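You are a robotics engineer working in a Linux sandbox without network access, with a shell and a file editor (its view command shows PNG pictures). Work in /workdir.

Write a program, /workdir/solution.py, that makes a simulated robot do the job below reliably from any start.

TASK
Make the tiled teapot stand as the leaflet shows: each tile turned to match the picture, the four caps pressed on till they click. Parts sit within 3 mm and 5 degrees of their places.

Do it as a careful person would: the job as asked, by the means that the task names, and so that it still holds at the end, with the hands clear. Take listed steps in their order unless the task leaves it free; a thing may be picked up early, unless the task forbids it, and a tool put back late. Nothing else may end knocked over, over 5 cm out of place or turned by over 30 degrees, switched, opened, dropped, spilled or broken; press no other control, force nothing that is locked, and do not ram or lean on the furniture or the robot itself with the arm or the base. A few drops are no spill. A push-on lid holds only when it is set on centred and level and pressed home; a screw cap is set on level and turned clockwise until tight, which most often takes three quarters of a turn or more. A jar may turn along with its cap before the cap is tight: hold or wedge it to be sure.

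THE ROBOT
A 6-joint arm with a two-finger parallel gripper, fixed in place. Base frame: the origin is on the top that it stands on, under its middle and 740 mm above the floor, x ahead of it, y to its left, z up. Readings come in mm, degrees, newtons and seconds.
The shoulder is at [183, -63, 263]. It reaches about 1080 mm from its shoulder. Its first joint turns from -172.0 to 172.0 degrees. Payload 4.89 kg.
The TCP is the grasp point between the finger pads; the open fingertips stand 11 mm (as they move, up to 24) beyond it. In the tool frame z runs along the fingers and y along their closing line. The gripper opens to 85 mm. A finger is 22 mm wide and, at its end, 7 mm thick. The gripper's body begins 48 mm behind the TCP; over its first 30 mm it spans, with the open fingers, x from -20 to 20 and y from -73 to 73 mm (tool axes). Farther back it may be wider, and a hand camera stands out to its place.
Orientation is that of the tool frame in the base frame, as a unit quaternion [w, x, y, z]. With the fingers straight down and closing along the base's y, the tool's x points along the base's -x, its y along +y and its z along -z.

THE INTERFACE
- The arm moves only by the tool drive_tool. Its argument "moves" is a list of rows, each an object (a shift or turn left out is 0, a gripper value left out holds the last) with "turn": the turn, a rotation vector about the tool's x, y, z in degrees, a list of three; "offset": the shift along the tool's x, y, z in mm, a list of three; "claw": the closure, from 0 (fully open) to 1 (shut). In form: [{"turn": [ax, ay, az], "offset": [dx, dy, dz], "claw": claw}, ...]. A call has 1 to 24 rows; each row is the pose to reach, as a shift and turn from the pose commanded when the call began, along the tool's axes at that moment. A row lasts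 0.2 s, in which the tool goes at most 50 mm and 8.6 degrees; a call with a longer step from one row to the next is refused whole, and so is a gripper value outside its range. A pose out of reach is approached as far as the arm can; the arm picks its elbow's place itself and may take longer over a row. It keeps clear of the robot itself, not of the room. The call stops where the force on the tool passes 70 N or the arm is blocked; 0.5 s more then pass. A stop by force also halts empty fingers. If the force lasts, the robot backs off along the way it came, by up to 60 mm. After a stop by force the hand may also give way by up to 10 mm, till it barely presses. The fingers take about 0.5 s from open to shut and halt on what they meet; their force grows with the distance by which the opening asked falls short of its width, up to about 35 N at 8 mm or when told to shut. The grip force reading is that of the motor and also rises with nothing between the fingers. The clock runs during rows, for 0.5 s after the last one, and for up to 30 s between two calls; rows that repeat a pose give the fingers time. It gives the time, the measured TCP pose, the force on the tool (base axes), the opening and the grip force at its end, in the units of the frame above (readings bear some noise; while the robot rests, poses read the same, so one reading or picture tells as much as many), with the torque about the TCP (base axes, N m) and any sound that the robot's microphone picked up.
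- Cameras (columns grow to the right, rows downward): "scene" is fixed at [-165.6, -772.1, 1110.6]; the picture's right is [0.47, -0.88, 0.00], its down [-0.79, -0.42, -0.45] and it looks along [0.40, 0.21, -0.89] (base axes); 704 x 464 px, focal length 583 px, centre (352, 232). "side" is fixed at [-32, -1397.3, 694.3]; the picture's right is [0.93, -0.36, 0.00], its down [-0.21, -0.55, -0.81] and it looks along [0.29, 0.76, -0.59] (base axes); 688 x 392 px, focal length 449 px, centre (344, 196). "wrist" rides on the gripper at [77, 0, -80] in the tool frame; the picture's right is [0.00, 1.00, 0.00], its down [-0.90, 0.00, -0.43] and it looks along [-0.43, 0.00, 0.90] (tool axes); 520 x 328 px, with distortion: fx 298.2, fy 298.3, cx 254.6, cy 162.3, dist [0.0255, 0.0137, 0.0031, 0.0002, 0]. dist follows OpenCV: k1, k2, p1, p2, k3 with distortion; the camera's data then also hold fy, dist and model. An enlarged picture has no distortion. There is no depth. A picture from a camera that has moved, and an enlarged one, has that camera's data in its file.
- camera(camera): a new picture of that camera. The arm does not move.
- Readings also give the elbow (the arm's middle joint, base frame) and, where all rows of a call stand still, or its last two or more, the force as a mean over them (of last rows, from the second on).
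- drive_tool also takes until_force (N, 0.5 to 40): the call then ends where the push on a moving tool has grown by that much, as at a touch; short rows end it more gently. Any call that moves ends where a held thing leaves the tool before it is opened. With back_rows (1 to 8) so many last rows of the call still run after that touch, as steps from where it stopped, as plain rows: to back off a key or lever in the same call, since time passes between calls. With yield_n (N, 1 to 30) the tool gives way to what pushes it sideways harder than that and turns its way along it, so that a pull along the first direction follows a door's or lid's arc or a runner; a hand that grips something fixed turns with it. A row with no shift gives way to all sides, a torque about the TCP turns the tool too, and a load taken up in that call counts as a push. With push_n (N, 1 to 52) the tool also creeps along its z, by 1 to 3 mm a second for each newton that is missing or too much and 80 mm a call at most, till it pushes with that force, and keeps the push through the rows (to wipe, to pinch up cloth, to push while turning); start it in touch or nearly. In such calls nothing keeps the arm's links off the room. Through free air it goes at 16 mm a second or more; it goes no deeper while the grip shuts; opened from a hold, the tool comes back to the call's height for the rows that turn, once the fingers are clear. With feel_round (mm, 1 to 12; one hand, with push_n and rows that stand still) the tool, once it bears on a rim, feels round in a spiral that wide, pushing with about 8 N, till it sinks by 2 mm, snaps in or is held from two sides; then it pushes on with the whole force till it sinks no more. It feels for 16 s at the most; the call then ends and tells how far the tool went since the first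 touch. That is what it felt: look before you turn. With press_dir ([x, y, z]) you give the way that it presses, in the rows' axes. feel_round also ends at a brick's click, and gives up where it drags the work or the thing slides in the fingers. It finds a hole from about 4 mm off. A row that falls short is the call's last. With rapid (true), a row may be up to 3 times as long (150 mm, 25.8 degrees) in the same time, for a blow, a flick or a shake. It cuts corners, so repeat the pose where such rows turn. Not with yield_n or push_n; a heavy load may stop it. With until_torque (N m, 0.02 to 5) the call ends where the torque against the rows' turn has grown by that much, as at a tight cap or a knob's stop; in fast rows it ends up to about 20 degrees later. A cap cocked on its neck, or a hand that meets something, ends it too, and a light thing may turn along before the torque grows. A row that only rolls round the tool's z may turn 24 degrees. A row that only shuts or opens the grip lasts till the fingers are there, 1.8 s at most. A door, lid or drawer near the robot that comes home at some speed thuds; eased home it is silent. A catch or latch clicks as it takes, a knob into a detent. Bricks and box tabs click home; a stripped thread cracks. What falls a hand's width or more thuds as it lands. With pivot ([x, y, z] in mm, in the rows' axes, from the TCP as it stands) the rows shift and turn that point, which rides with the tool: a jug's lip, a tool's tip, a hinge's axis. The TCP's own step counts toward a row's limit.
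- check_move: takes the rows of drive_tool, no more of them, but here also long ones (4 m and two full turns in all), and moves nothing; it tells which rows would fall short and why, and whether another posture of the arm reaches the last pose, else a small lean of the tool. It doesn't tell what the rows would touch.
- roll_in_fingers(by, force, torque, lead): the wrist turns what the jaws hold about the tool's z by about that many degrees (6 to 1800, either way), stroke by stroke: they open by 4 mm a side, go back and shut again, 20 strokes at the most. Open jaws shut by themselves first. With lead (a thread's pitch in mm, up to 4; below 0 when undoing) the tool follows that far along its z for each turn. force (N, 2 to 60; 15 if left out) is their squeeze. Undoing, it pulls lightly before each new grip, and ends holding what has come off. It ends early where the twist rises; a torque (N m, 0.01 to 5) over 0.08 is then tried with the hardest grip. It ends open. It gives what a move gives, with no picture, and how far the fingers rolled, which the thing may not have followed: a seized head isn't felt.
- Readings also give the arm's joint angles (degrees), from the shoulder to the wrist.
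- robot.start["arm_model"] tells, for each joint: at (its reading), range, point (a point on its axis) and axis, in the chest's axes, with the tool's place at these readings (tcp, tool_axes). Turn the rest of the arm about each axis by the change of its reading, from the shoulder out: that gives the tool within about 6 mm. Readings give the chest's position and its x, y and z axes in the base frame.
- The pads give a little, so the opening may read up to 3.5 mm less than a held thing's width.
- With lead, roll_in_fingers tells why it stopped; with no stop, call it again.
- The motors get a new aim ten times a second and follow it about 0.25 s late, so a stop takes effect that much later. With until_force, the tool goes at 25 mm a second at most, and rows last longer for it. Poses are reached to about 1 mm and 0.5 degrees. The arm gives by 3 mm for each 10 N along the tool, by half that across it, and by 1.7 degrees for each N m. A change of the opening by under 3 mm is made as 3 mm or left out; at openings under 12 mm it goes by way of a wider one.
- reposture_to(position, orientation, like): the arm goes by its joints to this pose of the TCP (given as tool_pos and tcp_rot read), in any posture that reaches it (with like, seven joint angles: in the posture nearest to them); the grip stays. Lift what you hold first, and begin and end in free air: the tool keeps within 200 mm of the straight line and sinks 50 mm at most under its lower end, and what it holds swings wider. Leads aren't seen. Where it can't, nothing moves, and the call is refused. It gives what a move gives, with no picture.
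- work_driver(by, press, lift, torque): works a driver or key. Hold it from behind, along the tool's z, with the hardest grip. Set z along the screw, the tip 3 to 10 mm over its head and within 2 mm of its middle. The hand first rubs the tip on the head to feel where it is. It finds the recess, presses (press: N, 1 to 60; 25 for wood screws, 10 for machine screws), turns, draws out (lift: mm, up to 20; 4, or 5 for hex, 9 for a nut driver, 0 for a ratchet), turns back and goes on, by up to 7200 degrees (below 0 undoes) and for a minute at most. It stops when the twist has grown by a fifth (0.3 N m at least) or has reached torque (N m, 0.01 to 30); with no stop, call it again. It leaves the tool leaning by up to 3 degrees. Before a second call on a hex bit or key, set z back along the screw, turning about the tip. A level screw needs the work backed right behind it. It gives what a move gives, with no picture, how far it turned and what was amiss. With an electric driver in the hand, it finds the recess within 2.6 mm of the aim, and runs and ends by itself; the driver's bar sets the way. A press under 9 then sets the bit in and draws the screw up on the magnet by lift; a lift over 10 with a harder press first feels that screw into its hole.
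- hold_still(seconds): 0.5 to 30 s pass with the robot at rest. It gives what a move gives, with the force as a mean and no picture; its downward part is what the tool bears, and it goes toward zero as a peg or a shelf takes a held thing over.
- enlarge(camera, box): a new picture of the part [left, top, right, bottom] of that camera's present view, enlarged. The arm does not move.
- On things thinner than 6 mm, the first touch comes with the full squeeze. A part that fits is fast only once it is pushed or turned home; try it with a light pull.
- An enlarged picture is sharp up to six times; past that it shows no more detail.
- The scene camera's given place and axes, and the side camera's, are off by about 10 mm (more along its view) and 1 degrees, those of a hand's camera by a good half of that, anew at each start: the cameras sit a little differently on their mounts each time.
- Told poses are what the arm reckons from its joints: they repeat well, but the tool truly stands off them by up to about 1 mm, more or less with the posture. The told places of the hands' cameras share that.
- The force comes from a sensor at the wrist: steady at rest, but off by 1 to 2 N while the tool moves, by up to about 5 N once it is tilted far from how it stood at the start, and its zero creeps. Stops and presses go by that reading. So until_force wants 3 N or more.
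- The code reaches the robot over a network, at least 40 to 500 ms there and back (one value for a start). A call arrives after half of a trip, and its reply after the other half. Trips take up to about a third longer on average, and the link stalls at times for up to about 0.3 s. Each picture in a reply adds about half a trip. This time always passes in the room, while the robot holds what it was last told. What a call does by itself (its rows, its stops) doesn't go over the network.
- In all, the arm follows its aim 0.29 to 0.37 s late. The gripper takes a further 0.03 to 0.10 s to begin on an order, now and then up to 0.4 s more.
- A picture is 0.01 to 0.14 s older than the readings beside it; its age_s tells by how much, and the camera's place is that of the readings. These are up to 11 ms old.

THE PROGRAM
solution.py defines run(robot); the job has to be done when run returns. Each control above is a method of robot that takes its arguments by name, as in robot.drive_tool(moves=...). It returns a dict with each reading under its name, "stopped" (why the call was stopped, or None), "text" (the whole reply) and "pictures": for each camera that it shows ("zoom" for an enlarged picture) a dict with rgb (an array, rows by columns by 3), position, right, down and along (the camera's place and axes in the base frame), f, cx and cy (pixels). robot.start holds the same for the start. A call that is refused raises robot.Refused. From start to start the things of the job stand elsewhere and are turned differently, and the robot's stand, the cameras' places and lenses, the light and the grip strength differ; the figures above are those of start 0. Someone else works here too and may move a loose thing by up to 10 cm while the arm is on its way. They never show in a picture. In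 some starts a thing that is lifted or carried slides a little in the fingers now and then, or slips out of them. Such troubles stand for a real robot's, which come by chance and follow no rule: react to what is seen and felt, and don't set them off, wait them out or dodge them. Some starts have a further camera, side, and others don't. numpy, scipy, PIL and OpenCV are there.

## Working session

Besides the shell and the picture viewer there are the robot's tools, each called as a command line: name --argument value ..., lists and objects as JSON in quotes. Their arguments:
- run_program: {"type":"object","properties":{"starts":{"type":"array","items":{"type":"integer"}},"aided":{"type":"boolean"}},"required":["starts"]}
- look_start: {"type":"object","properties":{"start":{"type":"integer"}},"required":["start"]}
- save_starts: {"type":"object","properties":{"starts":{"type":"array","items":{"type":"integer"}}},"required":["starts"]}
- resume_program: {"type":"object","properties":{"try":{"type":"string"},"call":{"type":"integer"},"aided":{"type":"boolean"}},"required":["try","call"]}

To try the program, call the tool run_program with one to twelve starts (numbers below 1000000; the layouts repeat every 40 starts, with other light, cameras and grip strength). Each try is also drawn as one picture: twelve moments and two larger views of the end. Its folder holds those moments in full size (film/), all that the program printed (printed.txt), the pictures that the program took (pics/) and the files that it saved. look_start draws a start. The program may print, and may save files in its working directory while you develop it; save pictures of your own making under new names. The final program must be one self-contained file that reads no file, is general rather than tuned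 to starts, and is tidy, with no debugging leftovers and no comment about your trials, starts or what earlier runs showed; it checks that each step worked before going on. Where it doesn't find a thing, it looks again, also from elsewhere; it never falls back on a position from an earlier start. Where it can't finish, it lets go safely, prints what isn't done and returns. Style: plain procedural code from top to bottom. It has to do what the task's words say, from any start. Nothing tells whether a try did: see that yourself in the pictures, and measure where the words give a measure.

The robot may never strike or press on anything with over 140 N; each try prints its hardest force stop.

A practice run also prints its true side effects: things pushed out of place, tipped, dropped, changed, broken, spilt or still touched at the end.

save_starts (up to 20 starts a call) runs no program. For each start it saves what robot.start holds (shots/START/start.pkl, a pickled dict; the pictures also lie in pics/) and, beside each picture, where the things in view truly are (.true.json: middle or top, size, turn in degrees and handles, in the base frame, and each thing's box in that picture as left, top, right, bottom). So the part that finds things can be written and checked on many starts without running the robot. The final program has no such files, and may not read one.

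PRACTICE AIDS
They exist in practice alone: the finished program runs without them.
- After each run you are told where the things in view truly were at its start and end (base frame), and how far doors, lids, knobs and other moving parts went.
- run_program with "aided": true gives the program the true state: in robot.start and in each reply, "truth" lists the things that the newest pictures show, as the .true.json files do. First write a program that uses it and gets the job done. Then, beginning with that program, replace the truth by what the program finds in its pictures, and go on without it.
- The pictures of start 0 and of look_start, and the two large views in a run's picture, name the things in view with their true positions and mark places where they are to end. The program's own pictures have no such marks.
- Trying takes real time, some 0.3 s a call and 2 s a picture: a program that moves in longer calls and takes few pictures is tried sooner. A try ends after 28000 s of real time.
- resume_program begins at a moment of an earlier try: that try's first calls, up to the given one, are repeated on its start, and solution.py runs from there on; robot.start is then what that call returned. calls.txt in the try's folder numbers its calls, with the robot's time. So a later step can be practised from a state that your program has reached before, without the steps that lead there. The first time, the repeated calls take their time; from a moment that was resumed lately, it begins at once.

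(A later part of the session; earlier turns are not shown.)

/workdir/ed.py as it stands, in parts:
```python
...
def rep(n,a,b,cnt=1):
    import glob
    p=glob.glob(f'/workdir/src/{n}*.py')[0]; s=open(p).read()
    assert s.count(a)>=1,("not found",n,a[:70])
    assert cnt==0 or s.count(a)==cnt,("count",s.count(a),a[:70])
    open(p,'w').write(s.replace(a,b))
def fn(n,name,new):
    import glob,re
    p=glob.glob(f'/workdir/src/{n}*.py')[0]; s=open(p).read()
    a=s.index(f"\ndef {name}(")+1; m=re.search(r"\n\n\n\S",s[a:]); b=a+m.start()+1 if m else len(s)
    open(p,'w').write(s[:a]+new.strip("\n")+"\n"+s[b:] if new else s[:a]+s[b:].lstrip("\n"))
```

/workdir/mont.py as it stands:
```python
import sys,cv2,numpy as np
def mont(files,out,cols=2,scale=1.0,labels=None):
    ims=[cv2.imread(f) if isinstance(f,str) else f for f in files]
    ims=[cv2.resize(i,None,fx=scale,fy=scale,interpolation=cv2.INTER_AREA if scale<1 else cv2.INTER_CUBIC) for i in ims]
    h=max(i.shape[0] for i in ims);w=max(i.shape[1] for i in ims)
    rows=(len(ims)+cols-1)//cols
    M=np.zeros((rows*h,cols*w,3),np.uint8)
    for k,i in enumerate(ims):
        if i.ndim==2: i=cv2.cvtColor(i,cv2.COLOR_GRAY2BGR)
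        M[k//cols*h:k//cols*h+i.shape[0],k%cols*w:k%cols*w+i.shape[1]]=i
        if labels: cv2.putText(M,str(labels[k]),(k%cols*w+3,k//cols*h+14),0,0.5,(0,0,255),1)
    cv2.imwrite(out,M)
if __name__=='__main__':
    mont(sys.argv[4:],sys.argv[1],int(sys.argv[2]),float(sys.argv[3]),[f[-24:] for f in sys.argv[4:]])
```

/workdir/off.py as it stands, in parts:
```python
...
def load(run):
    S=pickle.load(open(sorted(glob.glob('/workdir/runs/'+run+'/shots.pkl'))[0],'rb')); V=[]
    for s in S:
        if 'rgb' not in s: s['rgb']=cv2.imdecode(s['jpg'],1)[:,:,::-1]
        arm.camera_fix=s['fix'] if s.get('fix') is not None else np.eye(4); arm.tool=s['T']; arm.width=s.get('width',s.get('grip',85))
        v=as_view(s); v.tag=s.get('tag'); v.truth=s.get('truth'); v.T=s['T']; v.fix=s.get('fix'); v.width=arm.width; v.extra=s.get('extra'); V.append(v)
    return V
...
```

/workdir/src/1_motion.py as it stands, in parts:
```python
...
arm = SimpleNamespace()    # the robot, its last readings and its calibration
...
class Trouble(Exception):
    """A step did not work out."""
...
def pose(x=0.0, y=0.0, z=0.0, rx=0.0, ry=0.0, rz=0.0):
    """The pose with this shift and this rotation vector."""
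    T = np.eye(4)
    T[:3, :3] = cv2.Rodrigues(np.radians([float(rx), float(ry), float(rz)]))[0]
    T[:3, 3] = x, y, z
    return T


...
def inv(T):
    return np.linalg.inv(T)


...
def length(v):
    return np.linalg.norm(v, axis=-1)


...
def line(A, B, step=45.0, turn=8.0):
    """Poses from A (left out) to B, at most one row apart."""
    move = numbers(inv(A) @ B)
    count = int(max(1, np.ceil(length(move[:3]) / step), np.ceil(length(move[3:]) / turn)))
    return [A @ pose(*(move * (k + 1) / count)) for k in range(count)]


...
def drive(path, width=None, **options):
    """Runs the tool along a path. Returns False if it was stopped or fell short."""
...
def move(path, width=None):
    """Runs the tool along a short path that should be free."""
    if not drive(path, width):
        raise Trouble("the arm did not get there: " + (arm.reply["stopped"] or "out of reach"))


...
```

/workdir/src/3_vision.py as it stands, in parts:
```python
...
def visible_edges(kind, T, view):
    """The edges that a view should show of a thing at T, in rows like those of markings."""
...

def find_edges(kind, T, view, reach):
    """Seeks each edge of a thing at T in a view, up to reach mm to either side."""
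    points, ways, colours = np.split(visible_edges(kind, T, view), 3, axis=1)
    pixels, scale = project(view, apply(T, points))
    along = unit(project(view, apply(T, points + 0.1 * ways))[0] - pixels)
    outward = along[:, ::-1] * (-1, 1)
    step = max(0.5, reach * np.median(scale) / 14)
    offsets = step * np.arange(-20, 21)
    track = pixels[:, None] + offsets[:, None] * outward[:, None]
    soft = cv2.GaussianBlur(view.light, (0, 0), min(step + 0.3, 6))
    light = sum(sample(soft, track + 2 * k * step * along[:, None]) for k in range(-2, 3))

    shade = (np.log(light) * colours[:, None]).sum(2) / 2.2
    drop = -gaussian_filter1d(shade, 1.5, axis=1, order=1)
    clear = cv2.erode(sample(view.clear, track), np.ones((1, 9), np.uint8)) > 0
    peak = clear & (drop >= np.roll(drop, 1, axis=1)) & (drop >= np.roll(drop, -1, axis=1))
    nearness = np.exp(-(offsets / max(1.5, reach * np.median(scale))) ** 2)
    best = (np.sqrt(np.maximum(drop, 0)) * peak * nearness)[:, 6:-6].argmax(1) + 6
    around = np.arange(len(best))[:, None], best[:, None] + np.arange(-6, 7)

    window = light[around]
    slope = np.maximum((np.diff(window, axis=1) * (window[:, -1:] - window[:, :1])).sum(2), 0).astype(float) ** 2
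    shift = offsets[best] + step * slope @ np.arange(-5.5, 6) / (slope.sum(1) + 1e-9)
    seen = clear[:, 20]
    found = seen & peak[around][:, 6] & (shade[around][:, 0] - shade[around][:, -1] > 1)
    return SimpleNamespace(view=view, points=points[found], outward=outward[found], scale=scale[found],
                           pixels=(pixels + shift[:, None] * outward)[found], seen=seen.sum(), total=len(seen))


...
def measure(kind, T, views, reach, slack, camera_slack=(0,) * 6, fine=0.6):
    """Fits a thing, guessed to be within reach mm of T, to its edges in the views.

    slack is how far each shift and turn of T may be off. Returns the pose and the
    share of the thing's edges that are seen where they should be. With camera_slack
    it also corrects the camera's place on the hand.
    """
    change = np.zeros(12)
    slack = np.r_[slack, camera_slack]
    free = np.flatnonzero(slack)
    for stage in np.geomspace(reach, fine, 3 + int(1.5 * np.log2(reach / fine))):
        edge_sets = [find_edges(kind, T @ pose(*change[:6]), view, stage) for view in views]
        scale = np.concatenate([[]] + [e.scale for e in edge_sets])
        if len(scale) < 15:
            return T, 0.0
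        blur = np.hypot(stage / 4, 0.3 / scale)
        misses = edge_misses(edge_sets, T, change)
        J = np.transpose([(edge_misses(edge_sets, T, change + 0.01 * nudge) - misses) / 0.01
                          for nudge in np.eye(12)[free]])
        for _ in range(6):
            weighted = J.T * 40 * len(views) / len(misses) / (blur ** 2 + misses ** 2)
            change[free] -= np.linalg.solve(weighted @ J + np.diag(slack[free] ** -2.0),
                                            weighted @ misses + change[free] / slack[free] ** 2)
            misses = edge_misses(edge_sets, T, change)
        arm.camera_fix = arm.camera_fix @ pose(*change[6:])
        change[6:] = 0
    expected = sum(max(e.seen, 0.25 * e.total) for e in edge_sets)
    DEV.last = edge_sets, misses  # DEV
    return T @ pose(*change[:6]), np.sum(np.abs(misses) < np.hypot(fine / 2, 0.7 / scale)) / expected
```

View /workdir/tmp/a.png

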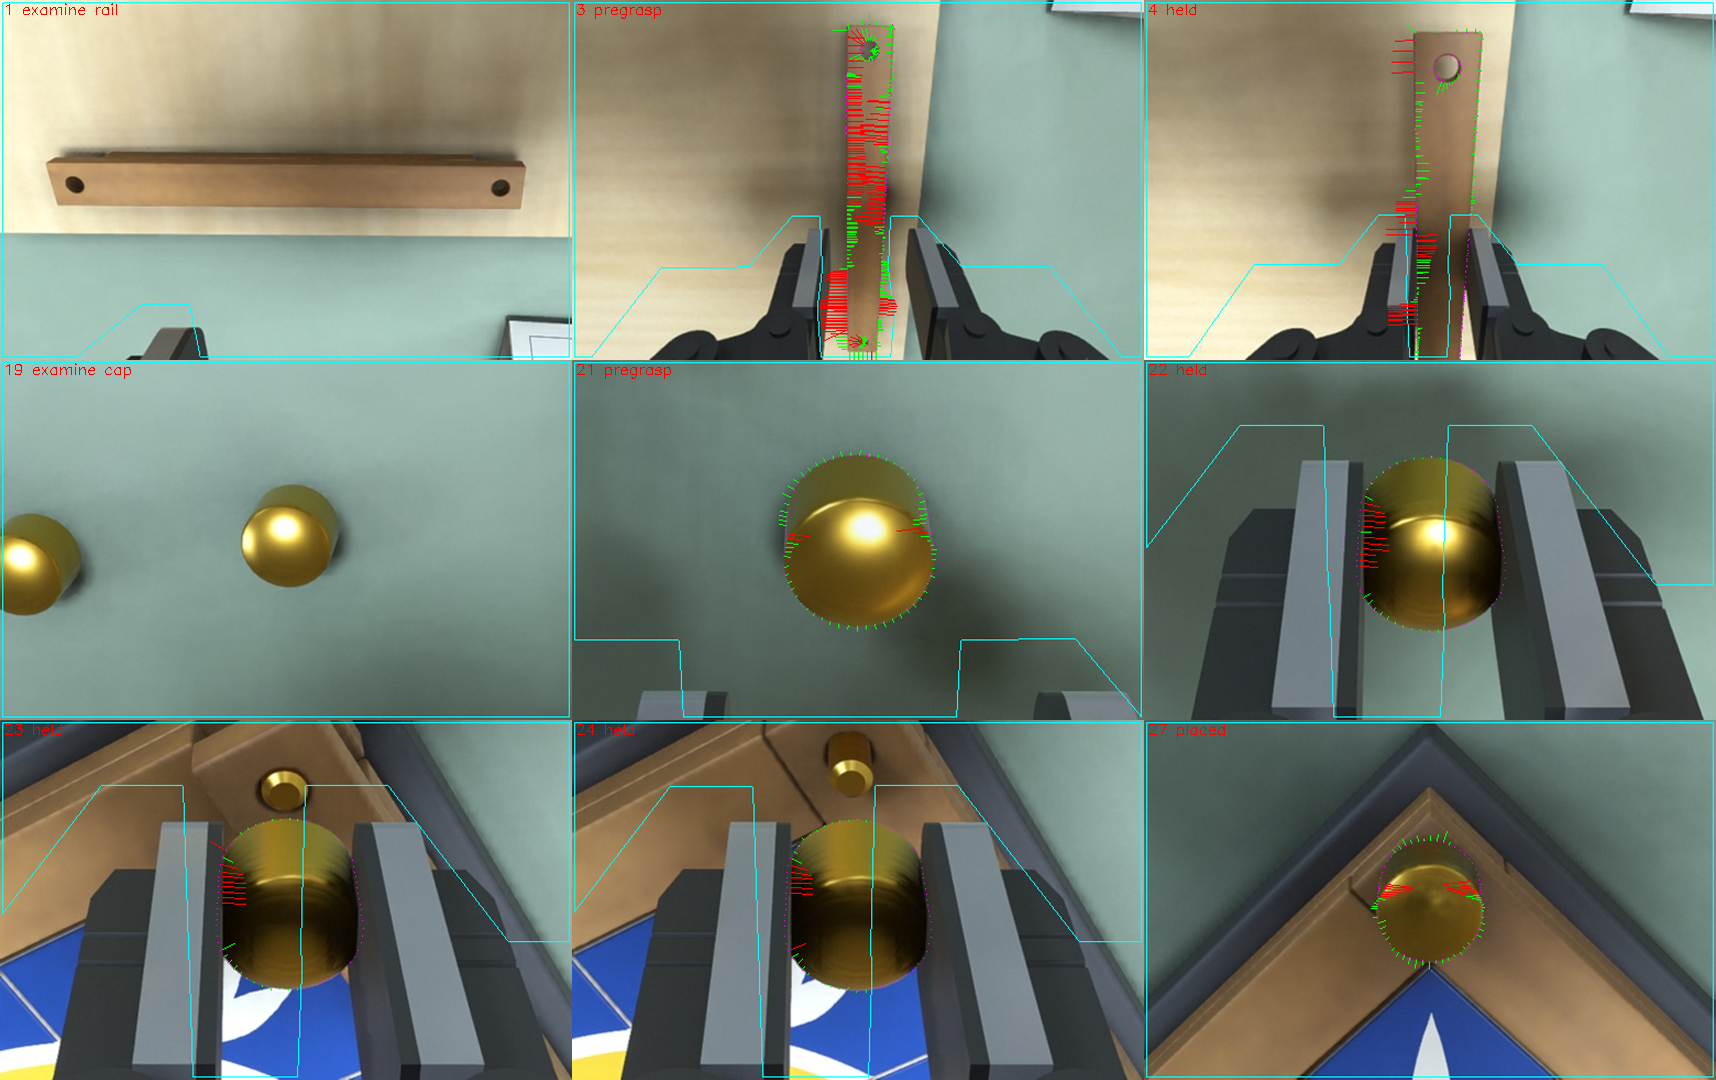

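```bash
cd /workdir && cat show.py off.py; python show.py 014_start0 '[29,30,32,33]' 2 1.3 m
```

```text
"""python show.py RUN 'indices' cols scale [found]"""
from off import *
V=load(sys.argv[1]+'*'); idx=[i for i in eval(sys.argv[2]) if i<len(V)]; ims=[]
for i in idx:
    v=V[i]; arm.camera_fix=v.fix if v.fix is not None else np.eye(4); im=bgr(v)
    if v.extra is not None and len(sys.argv)>5: draw(im,*v.extra,v,found=sys.argv[5]=='f')
    ims.append(im)
mont(ims,'tmp/a.png',int(sys.argv[3]),float(sys.argv[4]),[f"{i} {V[i].tag}" for i in idx])
"""offline helpers"""
import os,glob,pickle,sys,time
os.environ["OFFLINE"]="1"
for f in sorted(glob.glob('/workdir/src/[0-9]_*.py'))+['/workdir/src/dev.py']: exec(compile(open(f).read(),f,'exec'),globals())
from mont import mont
np.set_printoptions(precision=2,suppress=True,linewidth=200)
arm.clicks=0; arm.camera_fix=np.eye(4); room.leaflet=None
def load(run):
    S=pickle.load(open(sorted(glob.glob('/workdir/runs/'+run+'/shots.pkl'))[0],'rb')); V=[]
    for s in S:
        if 'rgb' not in s: s['rgb']=cv2.imdecode(s['jpg'],1)[:,:,::-1]
        arm.camera_fix=s['fix'] if s.get('fix') is not None else np.eye(4); arm.tool=s['T']; arm.width=s.get('width',s.get('grip',85))
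        v=as_view(s); v.tag=s.get('tag'); v.truth=s.get('truth'); v.T=s['T']; v.fix=s.get('fix'); v.width=arm.width; v.extra=s.get('extra'); V.append(v)
    return V
def bgr(v,shade=True):
    im=v.rgb[:,:,::-1].astype(np.uint8).copy()
    if shade:
        c,_=cv2.findContours(v.clear,cv2.RETR_LIST,cv2.CHAIN_APPROX_SIMPLE); cv2.drawContours(im,c,-1,(255,255,0),1)
    return im
def draw(im,kind,T,v,col=(255,0,255),found=False):
    e=visible_edges(kind,T,v)
    for p in project(v,apply(T,e[:,:3]))[0]:
        if 0<=p[0]<im.shape[1]-1 and 0<=p[1]<im.shape[0]-1: im[int(round(p[1])),int(round(p[0]))]=col
    if found:
        E=find_edges(kind,T,v,0.6); m=edge_misses([E],T,np.zeros(12))
        for p,n,r in zip(E.pixels,E.outward,m): cv2.line(im,tuple(p.round().astype(int)),tuple((p-n*np.clip(r,-.6,.6)*40).round().astype(int)),(0,0,255) if abs(r)>.3 else (0,255,0),1)
    return im
def truepose(t):
    k=t['name']; k={'frame rail':'rail','corner cap':'cap','slate base':'base'}.get(k,k)
    y=t.get('yaw',0)-{'border tile':90,'corner tile':180}.get(k,0); c=list(t['centre'])
    if k=='base': c[2]=0
    return k,pose(*c,rz=y)@pose(rx=180 if t['tilt']>150 else 0)
```

View /workdir/tmp/a.png

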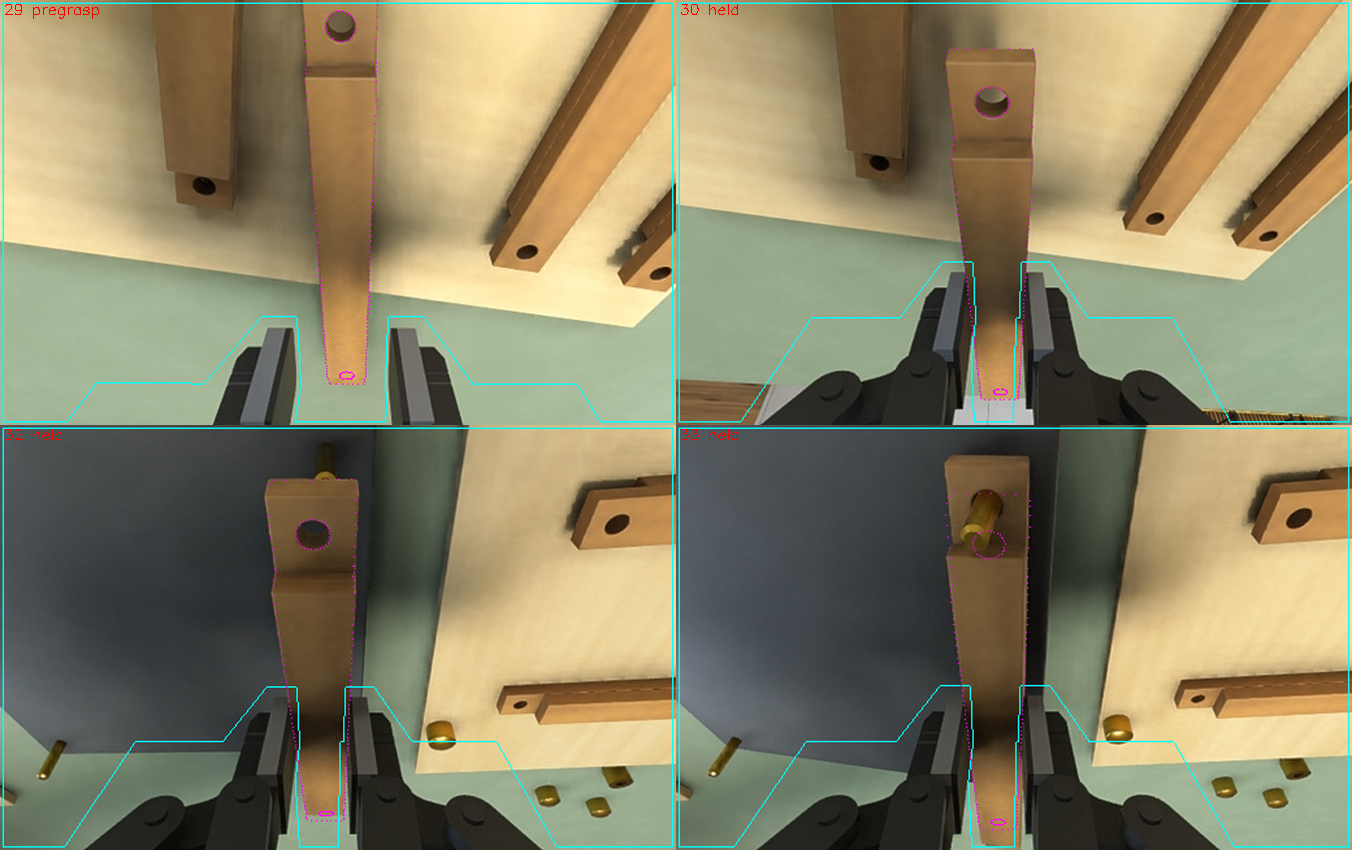

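```bash
cd /workdir && for r in 012_start16 012_start2 014_start9; do echo $r; grep -e '=====' -e lowered -e 'first touch' -e TROUBLE -e 'heard' runs/$r/log.txt | uniq | cut -c1-110 | awk '/=====/{k=($0 ~ /rail|cap/)} k' ; done | cut -c1-100 | head -150
```

```text
012_start16
[ 120| 24] ===== rail [  0. -82.]
[ 180| 31] lowered: high 0.61 off [-0.35  0.22  0.61  0.04  0.32 -0.12] F [-0.6  0.4  0.8] [-0.01, -
[ 188| 32] ===== rail [ 0. 82.]
[ 208| 36] TROUBLE the rail is no longer where it was seen
[ 208| 36] ===== rail [ 0. 82.]
[ 252| 43] lowered: high 0.23 off [ 0.15 -0.21  0.23 -0.08  0.17  0.06] F [-0.1  0.6  0.9] [-0.04, 0
[ 865|137] ===== rail [-82.   0.]
[ 901|144] lowered: high 8.72 off [ 0.5   0.21 -8.72 -0.25 -0.03 -0.05] F [ 0.3  0.4 -0.2] [-0.02, 0
[ 921|145] lowered: high 0.28 off [ 0.72  0.22 -0.28 -0.15  0.27 -0.03] F [ 0.2  0.1 -0.3] [0.01, 0.
[ 929|146] ===== rail [82.  0.]
[ 965|153] lowered: high 8.15 off [ 0.38 -0.01 -8.15  0.01  0.1  -0.03] F [ 0.4 -0.5 -0.3] [0.11, 0.
[ 973|154] lowered: high 8.77 off [ 0.31  0.39 -8.77  0.03  0.21 -0.02] F [0.3 0.  0.2] [0.12, 0.03,
[1009|159] lowered: high -0.23 off [ 0.15  0.19  0.23 -0.1   0.11  0.05] F [ 0.3 -0.7  0.1] [0.12, 0
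[1017|160] ===== cap [82. 82.]
[1074|171] lowered: high 8.89 off [0.41 0.71 8.89 0.3  0.02 0.06] F [ 1.3 -0.8  0.9] [0.1, 0.07, -0.
[1084|172] lowered: high 8.88 off [0.36 0.52 8.88 0.03 0.03 0.18] F [ 1.5 -0.5  0.6] [0.08, 0.04, 0.
[1117|177] lowered: high 9.49 off [ 0.19  0.11  9.49 -0.01 -0.03  0.11] F [ 0.7 -0.7  1.2] [0.11, 0.
[1127|178] lowered: high 3.37 off [ 0.28  0.12  3.37 -0.06  0.26 -0.21] F [ 0.6 -0.7  1.7] [0.08, 0.
[1138|178]    !! heard: snap
[1155|179] ===== cap [-82.  82.]
[1201|186] lowered: high 9.39 off [ 0.34  0.34  9.39 -0.04  0.16 -0.32] F [ 0.8 -1.   0.9] [0.12, 0.
[1209|187] lowered: high 8.35 off [-0.53  0.48  8.35 -0.23  0.13 -0.2 ] F [ 1.3 -1.  -0.3] [0.08, 0.
[1251|192] lowered: high 9.35 off [ 0.12 -0.24  9.36 -0.18 -0.29 -0.56] F [ 0.6 -0.4  1.4] [0.06, 0.
[1264|193] lowered: high 3.14 off [ 0.02  0.1   3.14  0.15  0.1  -0.15] F [ 0.4 -1.   1.2] [0.12, 0.
[1278|193]    !! heard: snap
[1292|194] ===== cap [-82. -82.]
[1326|201] lowered: high 7.77 off [-0.26 -0.63  7.77  0.4   0.13 -0.24] F [ 0.1 -0.7 -0.3] [0.08, 0.
[1335|202] lowered: high 2.36 off [-0.38 -0.09  2.36  0.35 -0.13 -0.12] F [ 0.  -0.8  1.3] [0.06, 0.
[1348|202]    !! heard: snap
[1357|203] ===== cap [ 82. -82.]
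[1398|210] lowered: high 2.34 off [-0.41 -0.57  2.34 -0.28 -0.01  0.05] F [ 0.5 -0.7  1.6] [0.12, 0.
[1408|210]    !! heard: snap
012_start2
[ 104| 25] ===== rail [  0. -82.]
[ 142| 29] TROUBLE the fingers missed the rail
[ 142| 29] ===== rail [  0. -82.]
[ 176| 36] lowered: high -0.35 off [ 0.45 -0.42 -0.36 -0.08  0.28  0.02] F [-0.5  1.5  4.6] [0.06, 0
[ 190| 37] ===== rail [ 0. 82.]
[ 233| 50] lowered: high -0.06 off [ 0.11  0.09 -0.06  0.03  0.16 -0.14] F [0.  0.2 1.4] [-0.02, -0.
[ 685|136] ===== rail [-82.   0.]
[ 724|143] lowered: high 8.26 off [-0.6  -0.37 -8.26  0.24 -0.04 -0.06] F [ 0.7  0.4 -0.2] [0.02, 0.
[ 732|144] lowered: high -0.2 off [-0.25 -0.2   0.2   0.13  0.1  -0.08] F [-0.2 -0.5  0. ] [0.08, -0
[ 739|145] ===== rail [82.  0.]
[ 764|152] lowered: high 8.99 off [ 0.39 -0.1  -8.99 -0.25  0.01 -0.03] F [-1.   0.9 -0.4] [0.01, -0
[ 771|153] lowered: high 8.89 off [ 0.64  0.05 -8.89 -0.14  0.02 -0.16] F [0.  0.8 0.2] [0.04, 0.11,
[ 806|158] lowered: high 8.7 off [ 0.13  0.09 -8.7  -0.03  0.07  0.08] F [-0.4  0.7  0.4] [0.01, -0.
[ 818|159] lowered: high 10.57 off [ -0.22  -0.06 -10.57  -0.01  -0.06   0.01] F [ 0.2 -0.3  0.5] [0
[ 832|160] lowered: high 9.05 off [-0.14 -0.31 -9.05  0.19 -0.21  0.26] F [-0.9  0.9  1.5] [-0.01, -
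[ 842|161] lowered: high 8.63 off [-0.28  0.37 -8.63  0.22 -0.22  0.06] F [0.6 0.6 0.2] [0.05, 0.05,
[ 844|161] TROUBLE the rail does not go into its place
[ 844|161] ===== rail [82.  0.]
[ 886|170] lowered: high 9.07 off [ 0.18 -0.07 -9.07  0.05 -0.11  0.06] F [ 0.  -0.4 -0.5] [0.15, 0.
[ 894|171] lowered: high 9.75 off [ 0.06  0.19 -9.75  0.24 -0.32  0.  ] F [0.  0.4 1. ] [0.04, 0.09,
[ 940|176] lowered: high 1.78 off [ 0.42  0.02 -1.78  0.26 -0.03 -0.08] F [ 0.4 -2.4  4. ] [0.18, -0
[ 970|178] ===== cap [82. 82.]
[1000|185] lowered: high 9.61 off [ 0.25 -0.36  9.61  0.03  0.18  0.15] F [ 0.3 -0.5  1.1] [0.05, 0.
[1009|186] lowered: high 9.56 off [ 0.28 -0.19  9.56 -0.16 -0.13 -0.34] F [-0.1 -1.   0.6] [0.13, -0
[1037|191] lowered: high 8.55 off [ 0.14 -0.03  8.55 -0.05  0.12  0.03] F [-0.4 -1.1  1.2] [0.11, -0
[1045|192] lowered: high 9.89 off [ 0.05 -0.25  9.89  0.2   0.03 -0.31] F [-0.4 -0.5  0.8] [0.04, -0
[1053|193] lowered: high 2.44 off [ 0.19  0.09  2.44 -0.09  0.07  0.17] F [-0.1 -1.5  0.6] [0.2, -0.
[1064|193]    !! heard: snap
[1071|194] ===== cap [-82.  82.]
[1097|201] lowered: high 9.52 off [0.21 0.36 9.52 0.21 0.13 0.42] F [ 0.2 -0.6  1.5] [0.08, 0.02, 0.
[1106|202] lowered: high 9.93 off [0.15 0.31 9.93 0.17 0.34 0.31] F [0.1 0.  0.9] [-0.01, 0.02, 0.0]
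[1132|207] lowered: high 10.38 off [-0.54 -0.31 10.38 -0.23  0.2   0.21] F [-0.1 -0.4  1.6] [0.06, -
[1140|208] lowered: high 3.87 off [-0.7  -0.02  3.87 -0.07  0.17  0.14] F [0.7 0.  2.5] [-0.08, 0.11
[1151|208]    !! heard: snap
[1161|209] ===== cap [-82. -82.]
[1192|216] lowered: high 9.24 off [ 0.67  0.01  9.24  0.31 -0.33 -0.04] F [-0.8  0.4  1.5] [-0.03, -
[1203|217] lowered: high 9.47 off [ 0.35 -0.03  9.47  0.24 -0.19 -0.26] F [-0.4 -0.1  0.4] [-0.07, -
[1231|222] lowered: high 7.92 off [-0.42  1.18  7.92  0.07  0.05 -0.2 ] F [ 0.8 -0.6  0. ] [0.04, -0
[1242|223] lowered: high 9.23 off [-0.43  0.38  9.22  0.22 -0.03  0.06] F [-0.5 -0.5  1.3] [0.04, -0
[1250|224] lowered: high 8.44 off [0.02 0.95 8.43 0.17 0.31 0.1 ] F [0.6 0.6 0.1] [-0.04, -0.04, 0.0
[1262|225] lowered: high 9.22 off [-0.25  0.59  9.22  0.28  0.11 -0.09] F [ 0.7 -0.3  0.6] [0.0, 0.0
[1263|225] TROUBLE the cap does not go into its place
[1263|225] ===== cap [-82. -82.]
[1301|234] lowered: high 9.8 off [ 0.32  0.28  9.8   0.11 -0.1  -0.19] F [-0.3 -0.3  0.8] [0.06, -0.
[1308|235] lowered: high 8.57 off [-0.52  0.73  8.57  0.13  0.27 -0.07] F [ 0.6 -0.1 -0.4] [0.01, 0.
[1334|240] lowered: high 9.97 off [-0.13 -0.24  9.97 -0.15  0.43  0.11] F [-0.4  0.6  0.9] [-0.07, -
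[1349|241] lowered: high 3.26 off [-0.54  0.34  3.26 -0.34  0.16 -0.21] F [ 0.3 -1.   2.2] [0.08, 0.
[1358|241]    !! heard: snap
[1367|242] ===== cap [ 82. -82.]
[1414|249] lowered: high 9.09 off [ 0.19  0.18  9.09  0.12 -0.05 -0.39] F [-0.4 -0.5  1.3] [0.06, -0
[1424|250] lowered: high 2.49 off [ 0.03 -0.77  2.48  0.   -0.01 -0.18] F [-0.8 -0.2  2.5] [-0.04, -
[1433|250]    !! heard: snap
014_start9
[ 131| 26] ===== rail [  0. -82.] call 85
[ 206| 42] lowered [-0.44 -0.35  0.1  -0.2   0.06  0.1 ] F [-0.2  0.1  0.6] [0.04, -0.09, 0.01]
[ 213| 43] ===== rail [ 0. 82.] call 134
[ 278| 57] lowered [-0.12 -0.44 -0.21  0.2  -0.11 -0.03] F [-0.5  0.1  1.1] [0.0, -0.09, 0.01]
[ 709|141] ===== rail [-82.   0.] call 513
[ 764|152] lowered [ 0.15 -0.51 -0.54 -0.15  0.44  0.27] F [ 0.3 -0.9  1.8] [0.13, 0.0, -0.02]
[ 771|153] ===== rail [82.  0.] call 556
[ 832|164] lowered [ 0.07 -0.14 -0.2  -0.15 -0.03 -0.03] F [0.2 0.1 0.1] [0.0, 0.02, 0.0]
[ 839|165] ===== cap [82. 82.] call 600
[ 868|172] lowered [ 0.   -0.08  1.81  0.08 -0.12 -0.08] F [ 0.4 -0.5  1.2] [0.05, 0.01, 0.01]
[ 880|172]    !! heard: snap
[ 886|173] ===== cap [-82.  82.] call 635
[ 916|180] lowered [ 0.32  0.07  1.98  0.05 -0.03 -0.06] F [-0.1 -0.5  1.3] [0.05, -0.04, 0.0]
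[ 928|180]    !! heard: snap
[ 936|181] ===== cap [-82. -82.] call 670
[ 964|188] lowered [ 0.54 -0.04  2.05  0.06  0.16 -0.03] F [ 0.1 -0.5  1.3] [0.04, 0.01, 0.02]
[ 976|188]    !! heard: snap
[ 982|189] ===== cap [ 82. -82.] call 705
[1024|196] TROUBLE row 1 steps farther than a row can; nothing moved
[1042|198] ===== cap [ 82. -82.] call 740
[1068|205] lowered [ 0.04 -0.06  1.67 -0.06  0.05  0.15] F [ 0.  -0.9  1.2] [0.09, 0.01, 0.01]
[1077|205]    !! heard: snap
```

```bash
cd /workdir && grep -v -e lies runs/014_start9/log.txt | cut -c1-200 | awk -F'[][|]' '$2+0>960 && $2+0<1045'; sed -n 715,735p runs/014_start9/calls.txt | cut -c1-200; grep anchor runs/014_start9/log.txt | cut -c1-100
```

```text
[ 961|188] lined up 0 [-0.23  0.07 -0.24  0.08]
[ 964|188] lowered [ 0.54 -0.04  2.05  0.06  0.16 -0.03] F [ 0.1 -0.5  1.3] [0.04, 0.01, 0.02]
[ 964|188] lowered [ 0.54 -0.04  2.05  0.06  0.16 -0.03] F [ 0.1 -0.5  1.3] [0.04, 0.01, 0.02]
[ 964|188] lowered [ 0.54 -0.04  2.05  0.06  0.16 -0.03] F [ 0.1 -0.5  1.3] [0.04, 0.01, 0.02]
[ 964|188] lowered [ 0.54 -0.04  2.05  0.06  0.16 -0.03] F [ 0.1 -0.5  1.3] [0.04, 0.01, 0.02]
[ 964|188] lowered [ 0.54 -0.04  2.05  0.06  0.16 -0.03] F [ 0.1 -0.5  1.3] [0.04, 0.01, 0.02]
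[ 972|188] cap top 41.68 [ 0.2 -0.2  0.5]
[ 974|188] pressed 18 41.38 [-0.9  3.8 17.5]
[ 976|188]    !! heard: snap
[ 976|188] pressed 30 40.58 [-1.2  9.9 29.8]
[ 981|188] anchor [ 0.06  0.51 13.66  0.    0.   -0.19]
[ 982|188] anchored [-0.23 -0.27  0.06  0.    0.   -0.19]
[ 982|189] placed cap [ 0.48 -0.34 -0.42] [-0.    0.01  0.  ] q 0.61
[ 982|189] ===== cap [ 82. -82.] call 705
[ 986|190] examine cap [ 104.06 -984.26    9.  ] 0.98 [(0.98, 2)]
[ 998|192]    -> [ 104.05 -984.58    5.24] yaw -0.45 tilt 1.24 q 0.8 | truth off [-125.9 -322.6  -29.8] yaw 90.0 tilt 0
[ 998|192] plan cost 23.18 yaw -126.01 lean 20.0 stance [ 0. 20.  0.] True room 354.46
[1011|193] pregrasp [ 0.16 -0.25  0.01 -0.13  0.08 -0.04] 0.8
[1016|193] gripped 16.0 of 15.9 force [ 0.  -0.7  0.4] [ 0.14  0.26  0.22  0.2  -0.12  0.06]
[1018|194] held [-0.02  0.57 -0.01] [ 0.23 -0.19  0.06] at [-1.99 -0.19 23.24] q 0.86 w 16.0
[1022|195] base check [ 0.11 -0.28  0.03] 0.93
[1024|196] held [-0.44 -0.2  -0.16] [-0.19  0.24 -0.06] at [-2.19  0.05 23.18] q 0.47 w 16.0
[1024|196] held [-2.89 -1.78 -1.04] [-0.29  0.32 -0.03] at [-2.28  0.13 23.21] q 0.55 w 16.0
[1024|196] held [-5.27 -8.34 -1.81] [-1.09  0.59  0.38] at [-3.08  0.4  23.61] q 0.69 w 16.0
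[1024|196] TROUBLE row 1 steps farther than a row can; nothing moved
[1032|198] free spot [  37.9  -559.45    0.  ] 0.1 0.06 0.09
[1038|198] set down -2.45 [  37.98 -559.57    4.86] 10.6
[1042|198] ===== cap [ 82. -82.] call 740
[1044|199] examine cap [  37.98 -559.57    8.  ] 1.5 [(0.98, 2)]
715 1005.2 s drive_tool
716 1010.7 s drive_tool
717 1011.0 s enlarge
718 1012.4 s drive_tool
719 1014.8 s drive_tool
720 1016.1 s drive_tool
721 1017.6 s drive_tool
722 1017.9 s enlarge
723 1018.3 s check_move
724 1021.8 s drive_tool
725 1022.0 s enlarge
726 1022.4 s check_move
727 1024.5 s drive_tool
728 1025.0 s enlarge
729 1025.9 s check_move
730 1029.7 s drive_tool
731 1029.9 s enlarge
732 1030.3 s check_move
733 1032.5 s drive_tool
734 1032.8 s enlarge
735 1033.3 s check_move
[ 885|172] anchor [-0.03 -0.45 11.36 -0.15 -0.21 -0.09]
[ 886|172] anchored [ 0.2   0.24  0.46 -0.15 -0.21 -0.09]
[ 935|180] anchor [-0.08  0.37 11.86  0.25  0.04  0.25]
[ 936|180] anchored [ 0.06  0.4  -0.34  0.25  0.04  0.25]
[ 981|188] anchor [ 0.06  0.51 13.66  0.    0.   -0.19]
[ 982|188] anchored [-0.23 -0.27  0.06  0.    0.   -0.19]
[1088|205] anchor [-0.49 -0.65  7.96 -0.04  0.25 -0.11]
[1090|205] anchored [-0.44  0.3  -0.24 -0.04  0.25 -0.11]
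```

```bash
cd /workdir && python show.py 014_start9 '[193,195,187,171,202,204]' 3 1.1 f; grep -e '] held' runs/014_start9/log.txt | cut -c1-130 | tail -22
```

```text
[ 576|119] held [0.24 0.   0.1 ] [-0.33 -0.11 -0.07] at [ 0.22 -0.11 17.43] q 1.0 w 48.0
[ 586|121] held [-0.08 -0.01 -0.04] [ 0.06  0.02 -0.05] at [ 0.28 -0.1  17.38] q 1.0 w 48.0
[ 630|128] held [-0.56  0.28 -0.04] [ 0.1  -0.13  0.04] at [-0.12 -0.13 16.88] q 1.0 w 48.0
[ 639|130] held [0.05 0.09 0.06] [-0.01  0.03  0.02] at [-0.13 -0.11 16.91] q 1.0 w 48.0
[ 678|137] held [-1.78 -1.17 -0.05] [-0.52 -0.19  0.71] at [-0.43 -0.19 17.75] q 1.0 w 48.0
[ 686|139] held [-0.01  0.    0.  ] [-0.03  0.02  0.04] at [-0.46 -0.17 17.79] q 1.0 w 48.0
[ 750|150] held [-0.    0.04 -0.07] [-0.47 -0.03 -0.01] at [-14.35  -0.03  25.  ] q 0.86 w 18.0
[ 756|152] held [-0.   -0.04  0.1 ] [-0.07 -0.05 -0.  ] at [-14.42  -0.08  25.  ] q 0.91 w 18.0
[ 817|162] held [-0.01 -0.07 -0.25] [ 0.38 -0.05  0.04] at [-14.34  -0.05  24.81] q 0.76 w 18.0
[ 824|164] held [-0.01 -0.09 -0.03] [ 0.07 -0.04  0.04] at [-14.28  -0.09  24.85] q 0.73 w 18.0
[ 856|170] held [-0.02  0.02 -0.  ] [ 0.43 -0.13 -0.04] at [ 0.17 -0.13 20.42] q 1.0 w 16.0
[ 864|172] held [0.04 0.06 0.  ] [ 0.05 -0.05 -0.02] at [ 0.21 -0.18 20.4 ] q 0.9 w 16.0
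[ 904|178] held [ 0.09 -0.09  0.  ] [ 0.43 -0.18 -0.07] at [ 0.51 -0.18 20.07] q 1.0 w 16.0
[ 912|180] held [ 0.05 -0.06  0.  ] [ 0.07  0.01 -0.05] at [ 0.58 -0.17 20.03] q 1.0 w 16.0
[ 954|186] held [ 0.05 -0.    0.  ] [ 0.08 -0.21 -0.06] at [ 0.2  -0.21 20.03] q 1.0 w 15.6
[ 960|188] held [ 0.05 -0.01  0.  ] [ 0.05  0.02 -0.06] at [ 0.25 -0.19 19.97] q 0.97 w 15.6
[1018|194] held [-0.02  0.57 -0.01] [ 0.23 -0.19  0.06] at [-1.99 -0.19 23.24] q 0.86 w 16.0
[1024|196] held [-0.44 -0.2  -0.16] [-0.19  0.24 -0.06] at [-2.19  0.05 23.18] q 0.47 w 16.0
[1024|196] held [-2.89 -1.78 -1.04] [-0.29  0.32 -0.03] at [-2.28  0.13 23.21] q 0.55 w 16.0
[1024|196] held [-5.27 -8.34 -1.81] [-1.09  0.59  0.38] at [-3.08  0.4  23.61] q 0.69 w 16.0
[1057|203] held [ 0.03 -0.12  0.  ] [ 0.15 -0.15 -0.08] at [ 0.48 -0.15 19.19] q 1.0 w 16.0
[1064|205] held [ 0.03 -0.08  0.  ] [ 0.05 -0.   -0.07] at [ 0.53 -0.15 19.13] q 1.0 w 16.0
```

View /workdir/tmp/a.png

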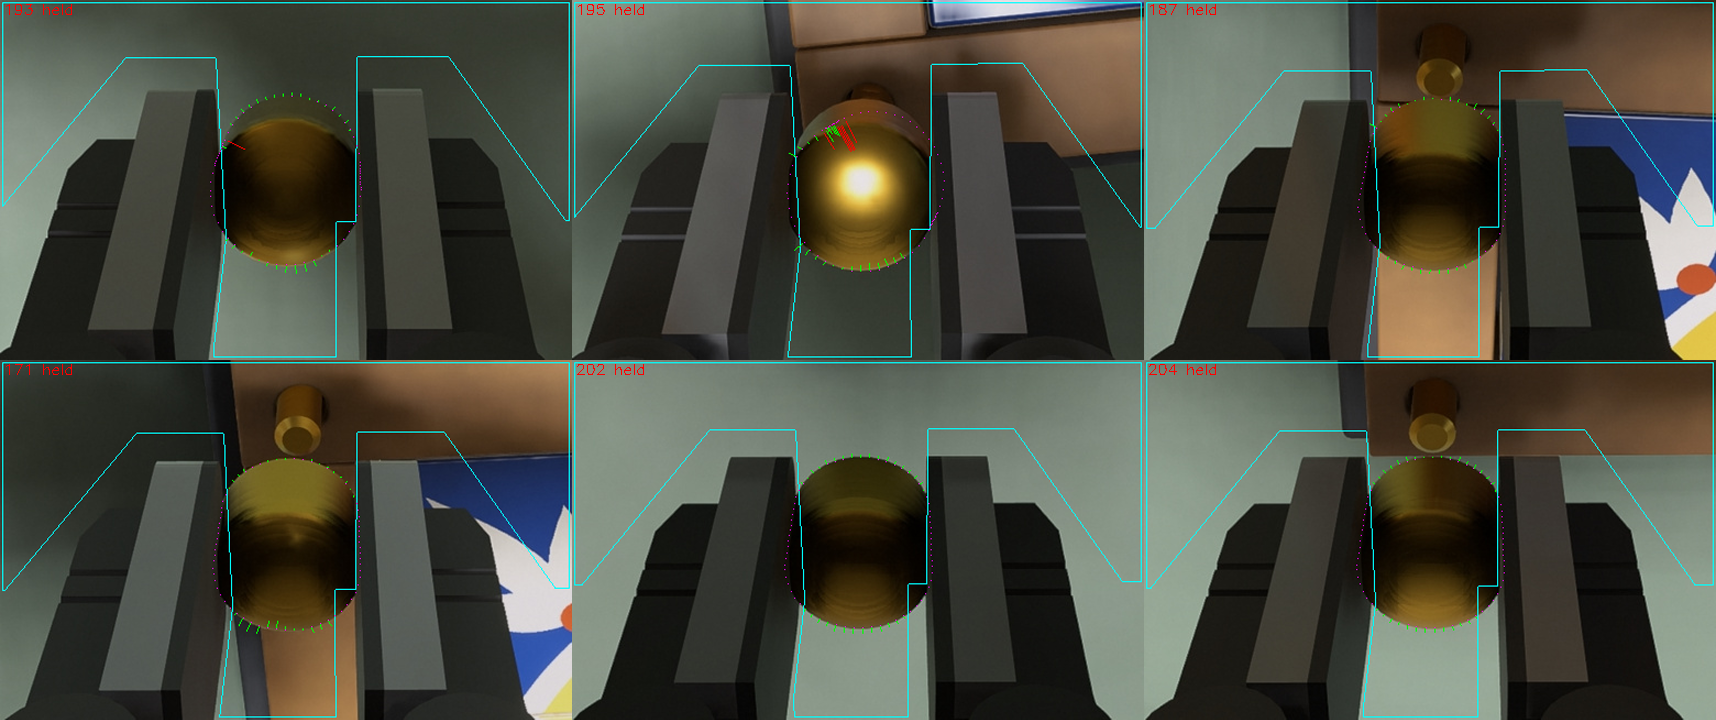

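```bash
cd /workdir && cat ed.py && cp -r src tmp/src_014 && python - <<'E'
from ed import *
fn(1,'move','''def move(*poses, step=45.0, width=None):
    """Runs the tool straight from pose to pose, over short ways that should be free."""
    path = [T for A, B in zip((arm.aim, *poses), poses) for T in line(A, B, step)]
    if not drive(path, width):
        raise Trouble("the arm did not get there: " + (arm.reply["stopped"] or "out of reach"))
''')
rep(3,'''    points, ways, colours = np.split(visible_edges(kind, T, view), 3, axis=1)
    pixels''','''    points, ways, colours = np.split(edges, 3, axis=1)
    pixels''')
rep(3,'''def find_edges(kind, T, view, reach):
    """Seeks each edge of a thing''','''def find_edges(edges, T, view, reach):
    """Seeks these edges of a thing''')
rep(3,'''        edge_sets = [find_edges(kind, T @ pose(*change[:6]), view, stage) for view in views]
''','''        guess = T @ pose(*change[:6])
        edge_sets = [find_edges(edges, guess, view, stage) for view in views
                     if len(edges := visible_edges(kind, guess, view))]
''')
E
sed -i 's/E=find_edges(kind,T,v,0.6)/E=find_edges(e,T,v,0.6)/' off.py; grep -n "move(" src/[5-7]*.py
```

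```text
import sys
def rep(n,a,b,cnt=1):
    import glob
    p=glob.glob(f'/workdir/src/{n}*.py')[0]; s=open(p).read()
    assert s.count(a)>=1,("not found",n,a[:70])
    assert cnt==0 or s.count(a)==cnt,("count",s.count(a),a[:70])
    open(p,'w').write(s.replace(a,b))
def fn(n,name,new):
    import glob,re
    p=glob.glob(f'/workdir/src/{n}*.py')[0]; s=open(p).read()
    a=s.index(f"\ndef {name}(")+1; m=re.search(r"\n\n\n\S",s[a:]); b=a+m.start()+1 if m else len(s)
    open(p,'w').write(s[:a]+new.strip("\n")+"\n"+s[b:] if new else s[:a]+s[b:].lstrip("\n"))
src/6_handle.py:103:    move([arm.aim], width)
src/6_handle.py:139:    move(line(arm.aim, pose(*18 * up) @ grasp, step=15))
src/6_handle.py:142:        move(line(arm.aim, pose(*30 * up) @ grasp, step=15))
src/6_handle.py:153:    move(line(arm.aim, pose(*40 * up) @ arm.aim, step=14))
src/6_handle.py:162:    move(line(arm.aim, pose(*30 * way) @ arm.aim, step=10))
src/6_handle.py:212:        move([pose(2, 2, 3) @ T @ pose(rz=1.2 + 0.1 * attempt), T, T])
src/6_handle.py:232:        move([pose(z=-height()) @ arm.aim])
src/6_handle.py:262:                move([pose(z=1) @ arm.aim])
src/6_handle.py:266:        move(line(arm.aim, pose(z=12) @ arm.aim, step=6))
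src/6_handle.py:322:    move([pose(*-4 * unit(way)) @ arm.aim, pose(*-4 * unit(way) + 25 * UP) @ arm.aim])
src/6_handle.py:331:        move([pose(z=20) @ arm.aim])
src/6_handle.py:347:        move(line(arm.aim, pose(z=45) @ arm.aim, step=10))
```

```bash
cd /workdir && cat > tmp/t.py <<'E'
import sys; sys.path.insert(0,'/workdir')
from off import *
V=load('014_start0*')
ims=[]
for i in (30,32,33,40,54,77,79,85,87):
    v=V[i]; arm.camera_fix=v.fix; k,T=v.extra
    if i in (32,33): T=v.T@inv(V[30].T)@V[30].extra[1]
    for reach,slack in ((2.5,(4,.1,.1,.1,.15,.1)),(2.5,(4,.2,2,.2,3,.2)),(6,(8,.2,4,.2,8,.2)),(14,(8,.2,4,.2,15,.2))):
        T2,q=measure(k,T,[v],reach,slack)
        G=inv(v.T)@T2
        print(i,reach,G[:3,3],'pitch',np.degrees(np.arcsin(G[2,0])).round(2),'yaw',np.degrees(np.arcsin(G[1,0])).round(2),'q',round(q,2))
    print('   truth',[(t['centre'],t['tilt'],t.get('yaw')) for t in v.truth or [] if 'rail' in t['name'] and length(t['centre']-T[:3,3])<30], T2[:3,3])
E
python tmp/t.py
```

```text
30 2.5 [-7.64  0.14 26.39] pitch -19.44 yaw 0.01 q 0.76
30 2.5 [-7.44  0.17 25.87] pitch -19.61 yaw -0.0 q 0.75
30 6 [-7.89  0.31 24.95] pitch -18.72 yaw -0.12 q 0.77
30 14 [-7.89  0.31 24.95] pitch -18.72 yaw -0.12 q 0.77
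   truth [([313.0, -950.0, 56.0], 0, -81.0)] [ 313.06 -949.37   57.13]
32 2.5 [-9.16  0.16 26.96] pitch -19.6 yaw -0.14 q 0.33
32 2.5 [-7.65  0.36 25.05] pitch -21.47 yaw -0.49 q 0.79
32 6 [-7.63  0.37 25.01] pitch -21.48 yaw -0.49 q 0.8
32 14 [-7.63  0.36 25.01] pitch -21.48 yaw -0.49 q 0.79
   truth [([331.0, -663.0, 60.0], 3, 173.0)] [ 331.29 -662.55   61.34]
33 2.5 [-5.08 -0.11 25.54] pitch -19.29 yaw 0.01 q 0.44
33 2.5 [-5.6   0.   24.88] pitch -16.43 yaw -0.35 q 0.59
33 6 [-5.76  0.07 24.55] pitch -16.06 yaw -0.41 q 0.58
33 14 [-5.82  0.09 24.43] pitch -15.94 yaw -0.42 q 0.57
   truth [([331.0, -663.0, 62.0], 10, 173.0)] [ 332.99 -662.09   61.22]
40 2.5 [-8.21 -0.09 19.4 ] pitch -0.11 yaw 0.15 q 0.75
40 2.5 [-8.19 -0.05 18.84] pitch 0.02 yaw 0.12 q 0.72
40 6 [-8.2  -0.05 18.78] pitch 0.04 yaw 0.12 q 0.71
40 14 [-8.2  -0.05 18.77] pitch 0.05 yaw 0.12 q 0.71
   truth [([65.0, -558.0, 56.0], 5, 170.0)] [  65.06 -558.18   56.78]
54 2.5 [-8.05  0.38 20.05] pitch 0.19 yaw -0.09 q 1.0
54 2.5 [-8.01  0.38 19.66] pitch 0.53 yaw -0.09 q 1.0
54 6 [-8.    0.39 18.4 ] pitch 1.69 yaw -0.11 q 0.99
54 14 [-8.02  0.38 19.32] pitch 0.85 yaw -0.1 q 1.0
   truth [([31.0, -725.0, 47.0], 0, 27.0)] [  31.81 -724.85   47.4 ]
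77 2.5 [-8.64  0.17 19.5 ] pitch -0.13 yaw 0.17 q 1.0
77 2.5 [-8.66  0.19 19.  ] pitch -1.15 yaw 0.2 q 0.99
77 6 [-8.64  0.18 19.29] pitch -0.85 yaw 0.19 q 0.99
77 14 [-8.64  0.18 19.26] pitch -0.87 yaw 0.19 q 0.99
   truth [([98.0, -502.0, 73.0], 8, 145.0)] [  98.46 -501.77   73.53]
79 2.5 [-8.79  0.1  19.52] pitch -0.37 yaw 0.11 q 0.94
79 2.5 [-8.78  0.11 18.96] pitch -1.37 yaw 0.14 q 0.95
79 6 [-8.77  0.12 18.6 ] pitch -1.71 yaw 0.15 q 0.95
79 14 [-8.77  0.12 18.57] pitch -1.74 yaw 0.15 q 0.95
   truth [([208.0, -516.0, 60.0], 0, -136.0)] [ 208.32 -516.03   61.03]
85 2.5 [-8.08 -0.02 19.06] pitch 0.49 yaw -0.16 q 0.72
85 2.5 [-8.05  0.05 18.89] pitch 0.36 yaw -0.1 q 0.7
85 6 [-8.08  0.05 19.  ] pitch 0.6 yaw -0.11 q 0.7
85 14 [-8.07  0.05 18.99] pitch 0.58 yaw -0.11 q 0.71
   truth [([268.0, -841.0, 56.0], 0, -93.0)] [ 267.9  -841.48   55.63]
87 2.5 [-8.38  0.11 19.39] pitch 0.2 yaw -0.17 q 0.97
87 2.5 [-8.43  0.16 18.56] pitch -1.2 yaw -0.11 q 0.97
87 6 [-8.41  0.16 18.85] pitch -0.87 yaw -0.12 q 0.97
87 14 [-8.41  0.16 18.82] pitch -0.9 yaw -0.12 q 0.97
   truth [([94.0, -398.0, 60.0], 0, -136.0)] [  93.64 -398.23   60.62]
```

```bash
cd /workdir && cat runs/01[24]_start*/log.txt | grep '!!' | sed 's/^.*!! //; s/[0-9.-]\+/N/g' | sort | uniq -c | sort -rn | cut -c1-260
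```

```text
     12 heard: snap
      5 the tool went since the first touch: [N, N, N] | stopped in row N: it sank and bears again, or is held from two sides; the commanded pose is now the measured one
      1 stopped in row N: the held thing left the tool; the commanded pose is now the measured one
      1 heard: thud | stopped in row N: the held thing left the tool; the commanded pose is now the measured one
```

```bash
cd /workdir && grep -rh "as much as was asked" runs/*/printed.txt runs/*/log.txt 2>/dev/null | sed 's/^.*stopped in/stopped in/; s/[0-9.-]\+/N/g' | sort | uniq -c | sort -rn | cut -c1-260 | head -5
```

```text
      7 stopped in row N: the force on the tool changed by as much as was asked; the commanded pose now lies on the row's line, as far along as the tool got [] [N, N, N] N t N
      2 stopped in row N: the force on the tool changed by as much as was asked; the commanded pose now lies on the row's line, as far along as the tool got [N, N, N] N t N N
      2 stopped in row N: the force on the tool changed by as much as was asked; the commanded pose now lies on the row's line, as far along as the tool got
```

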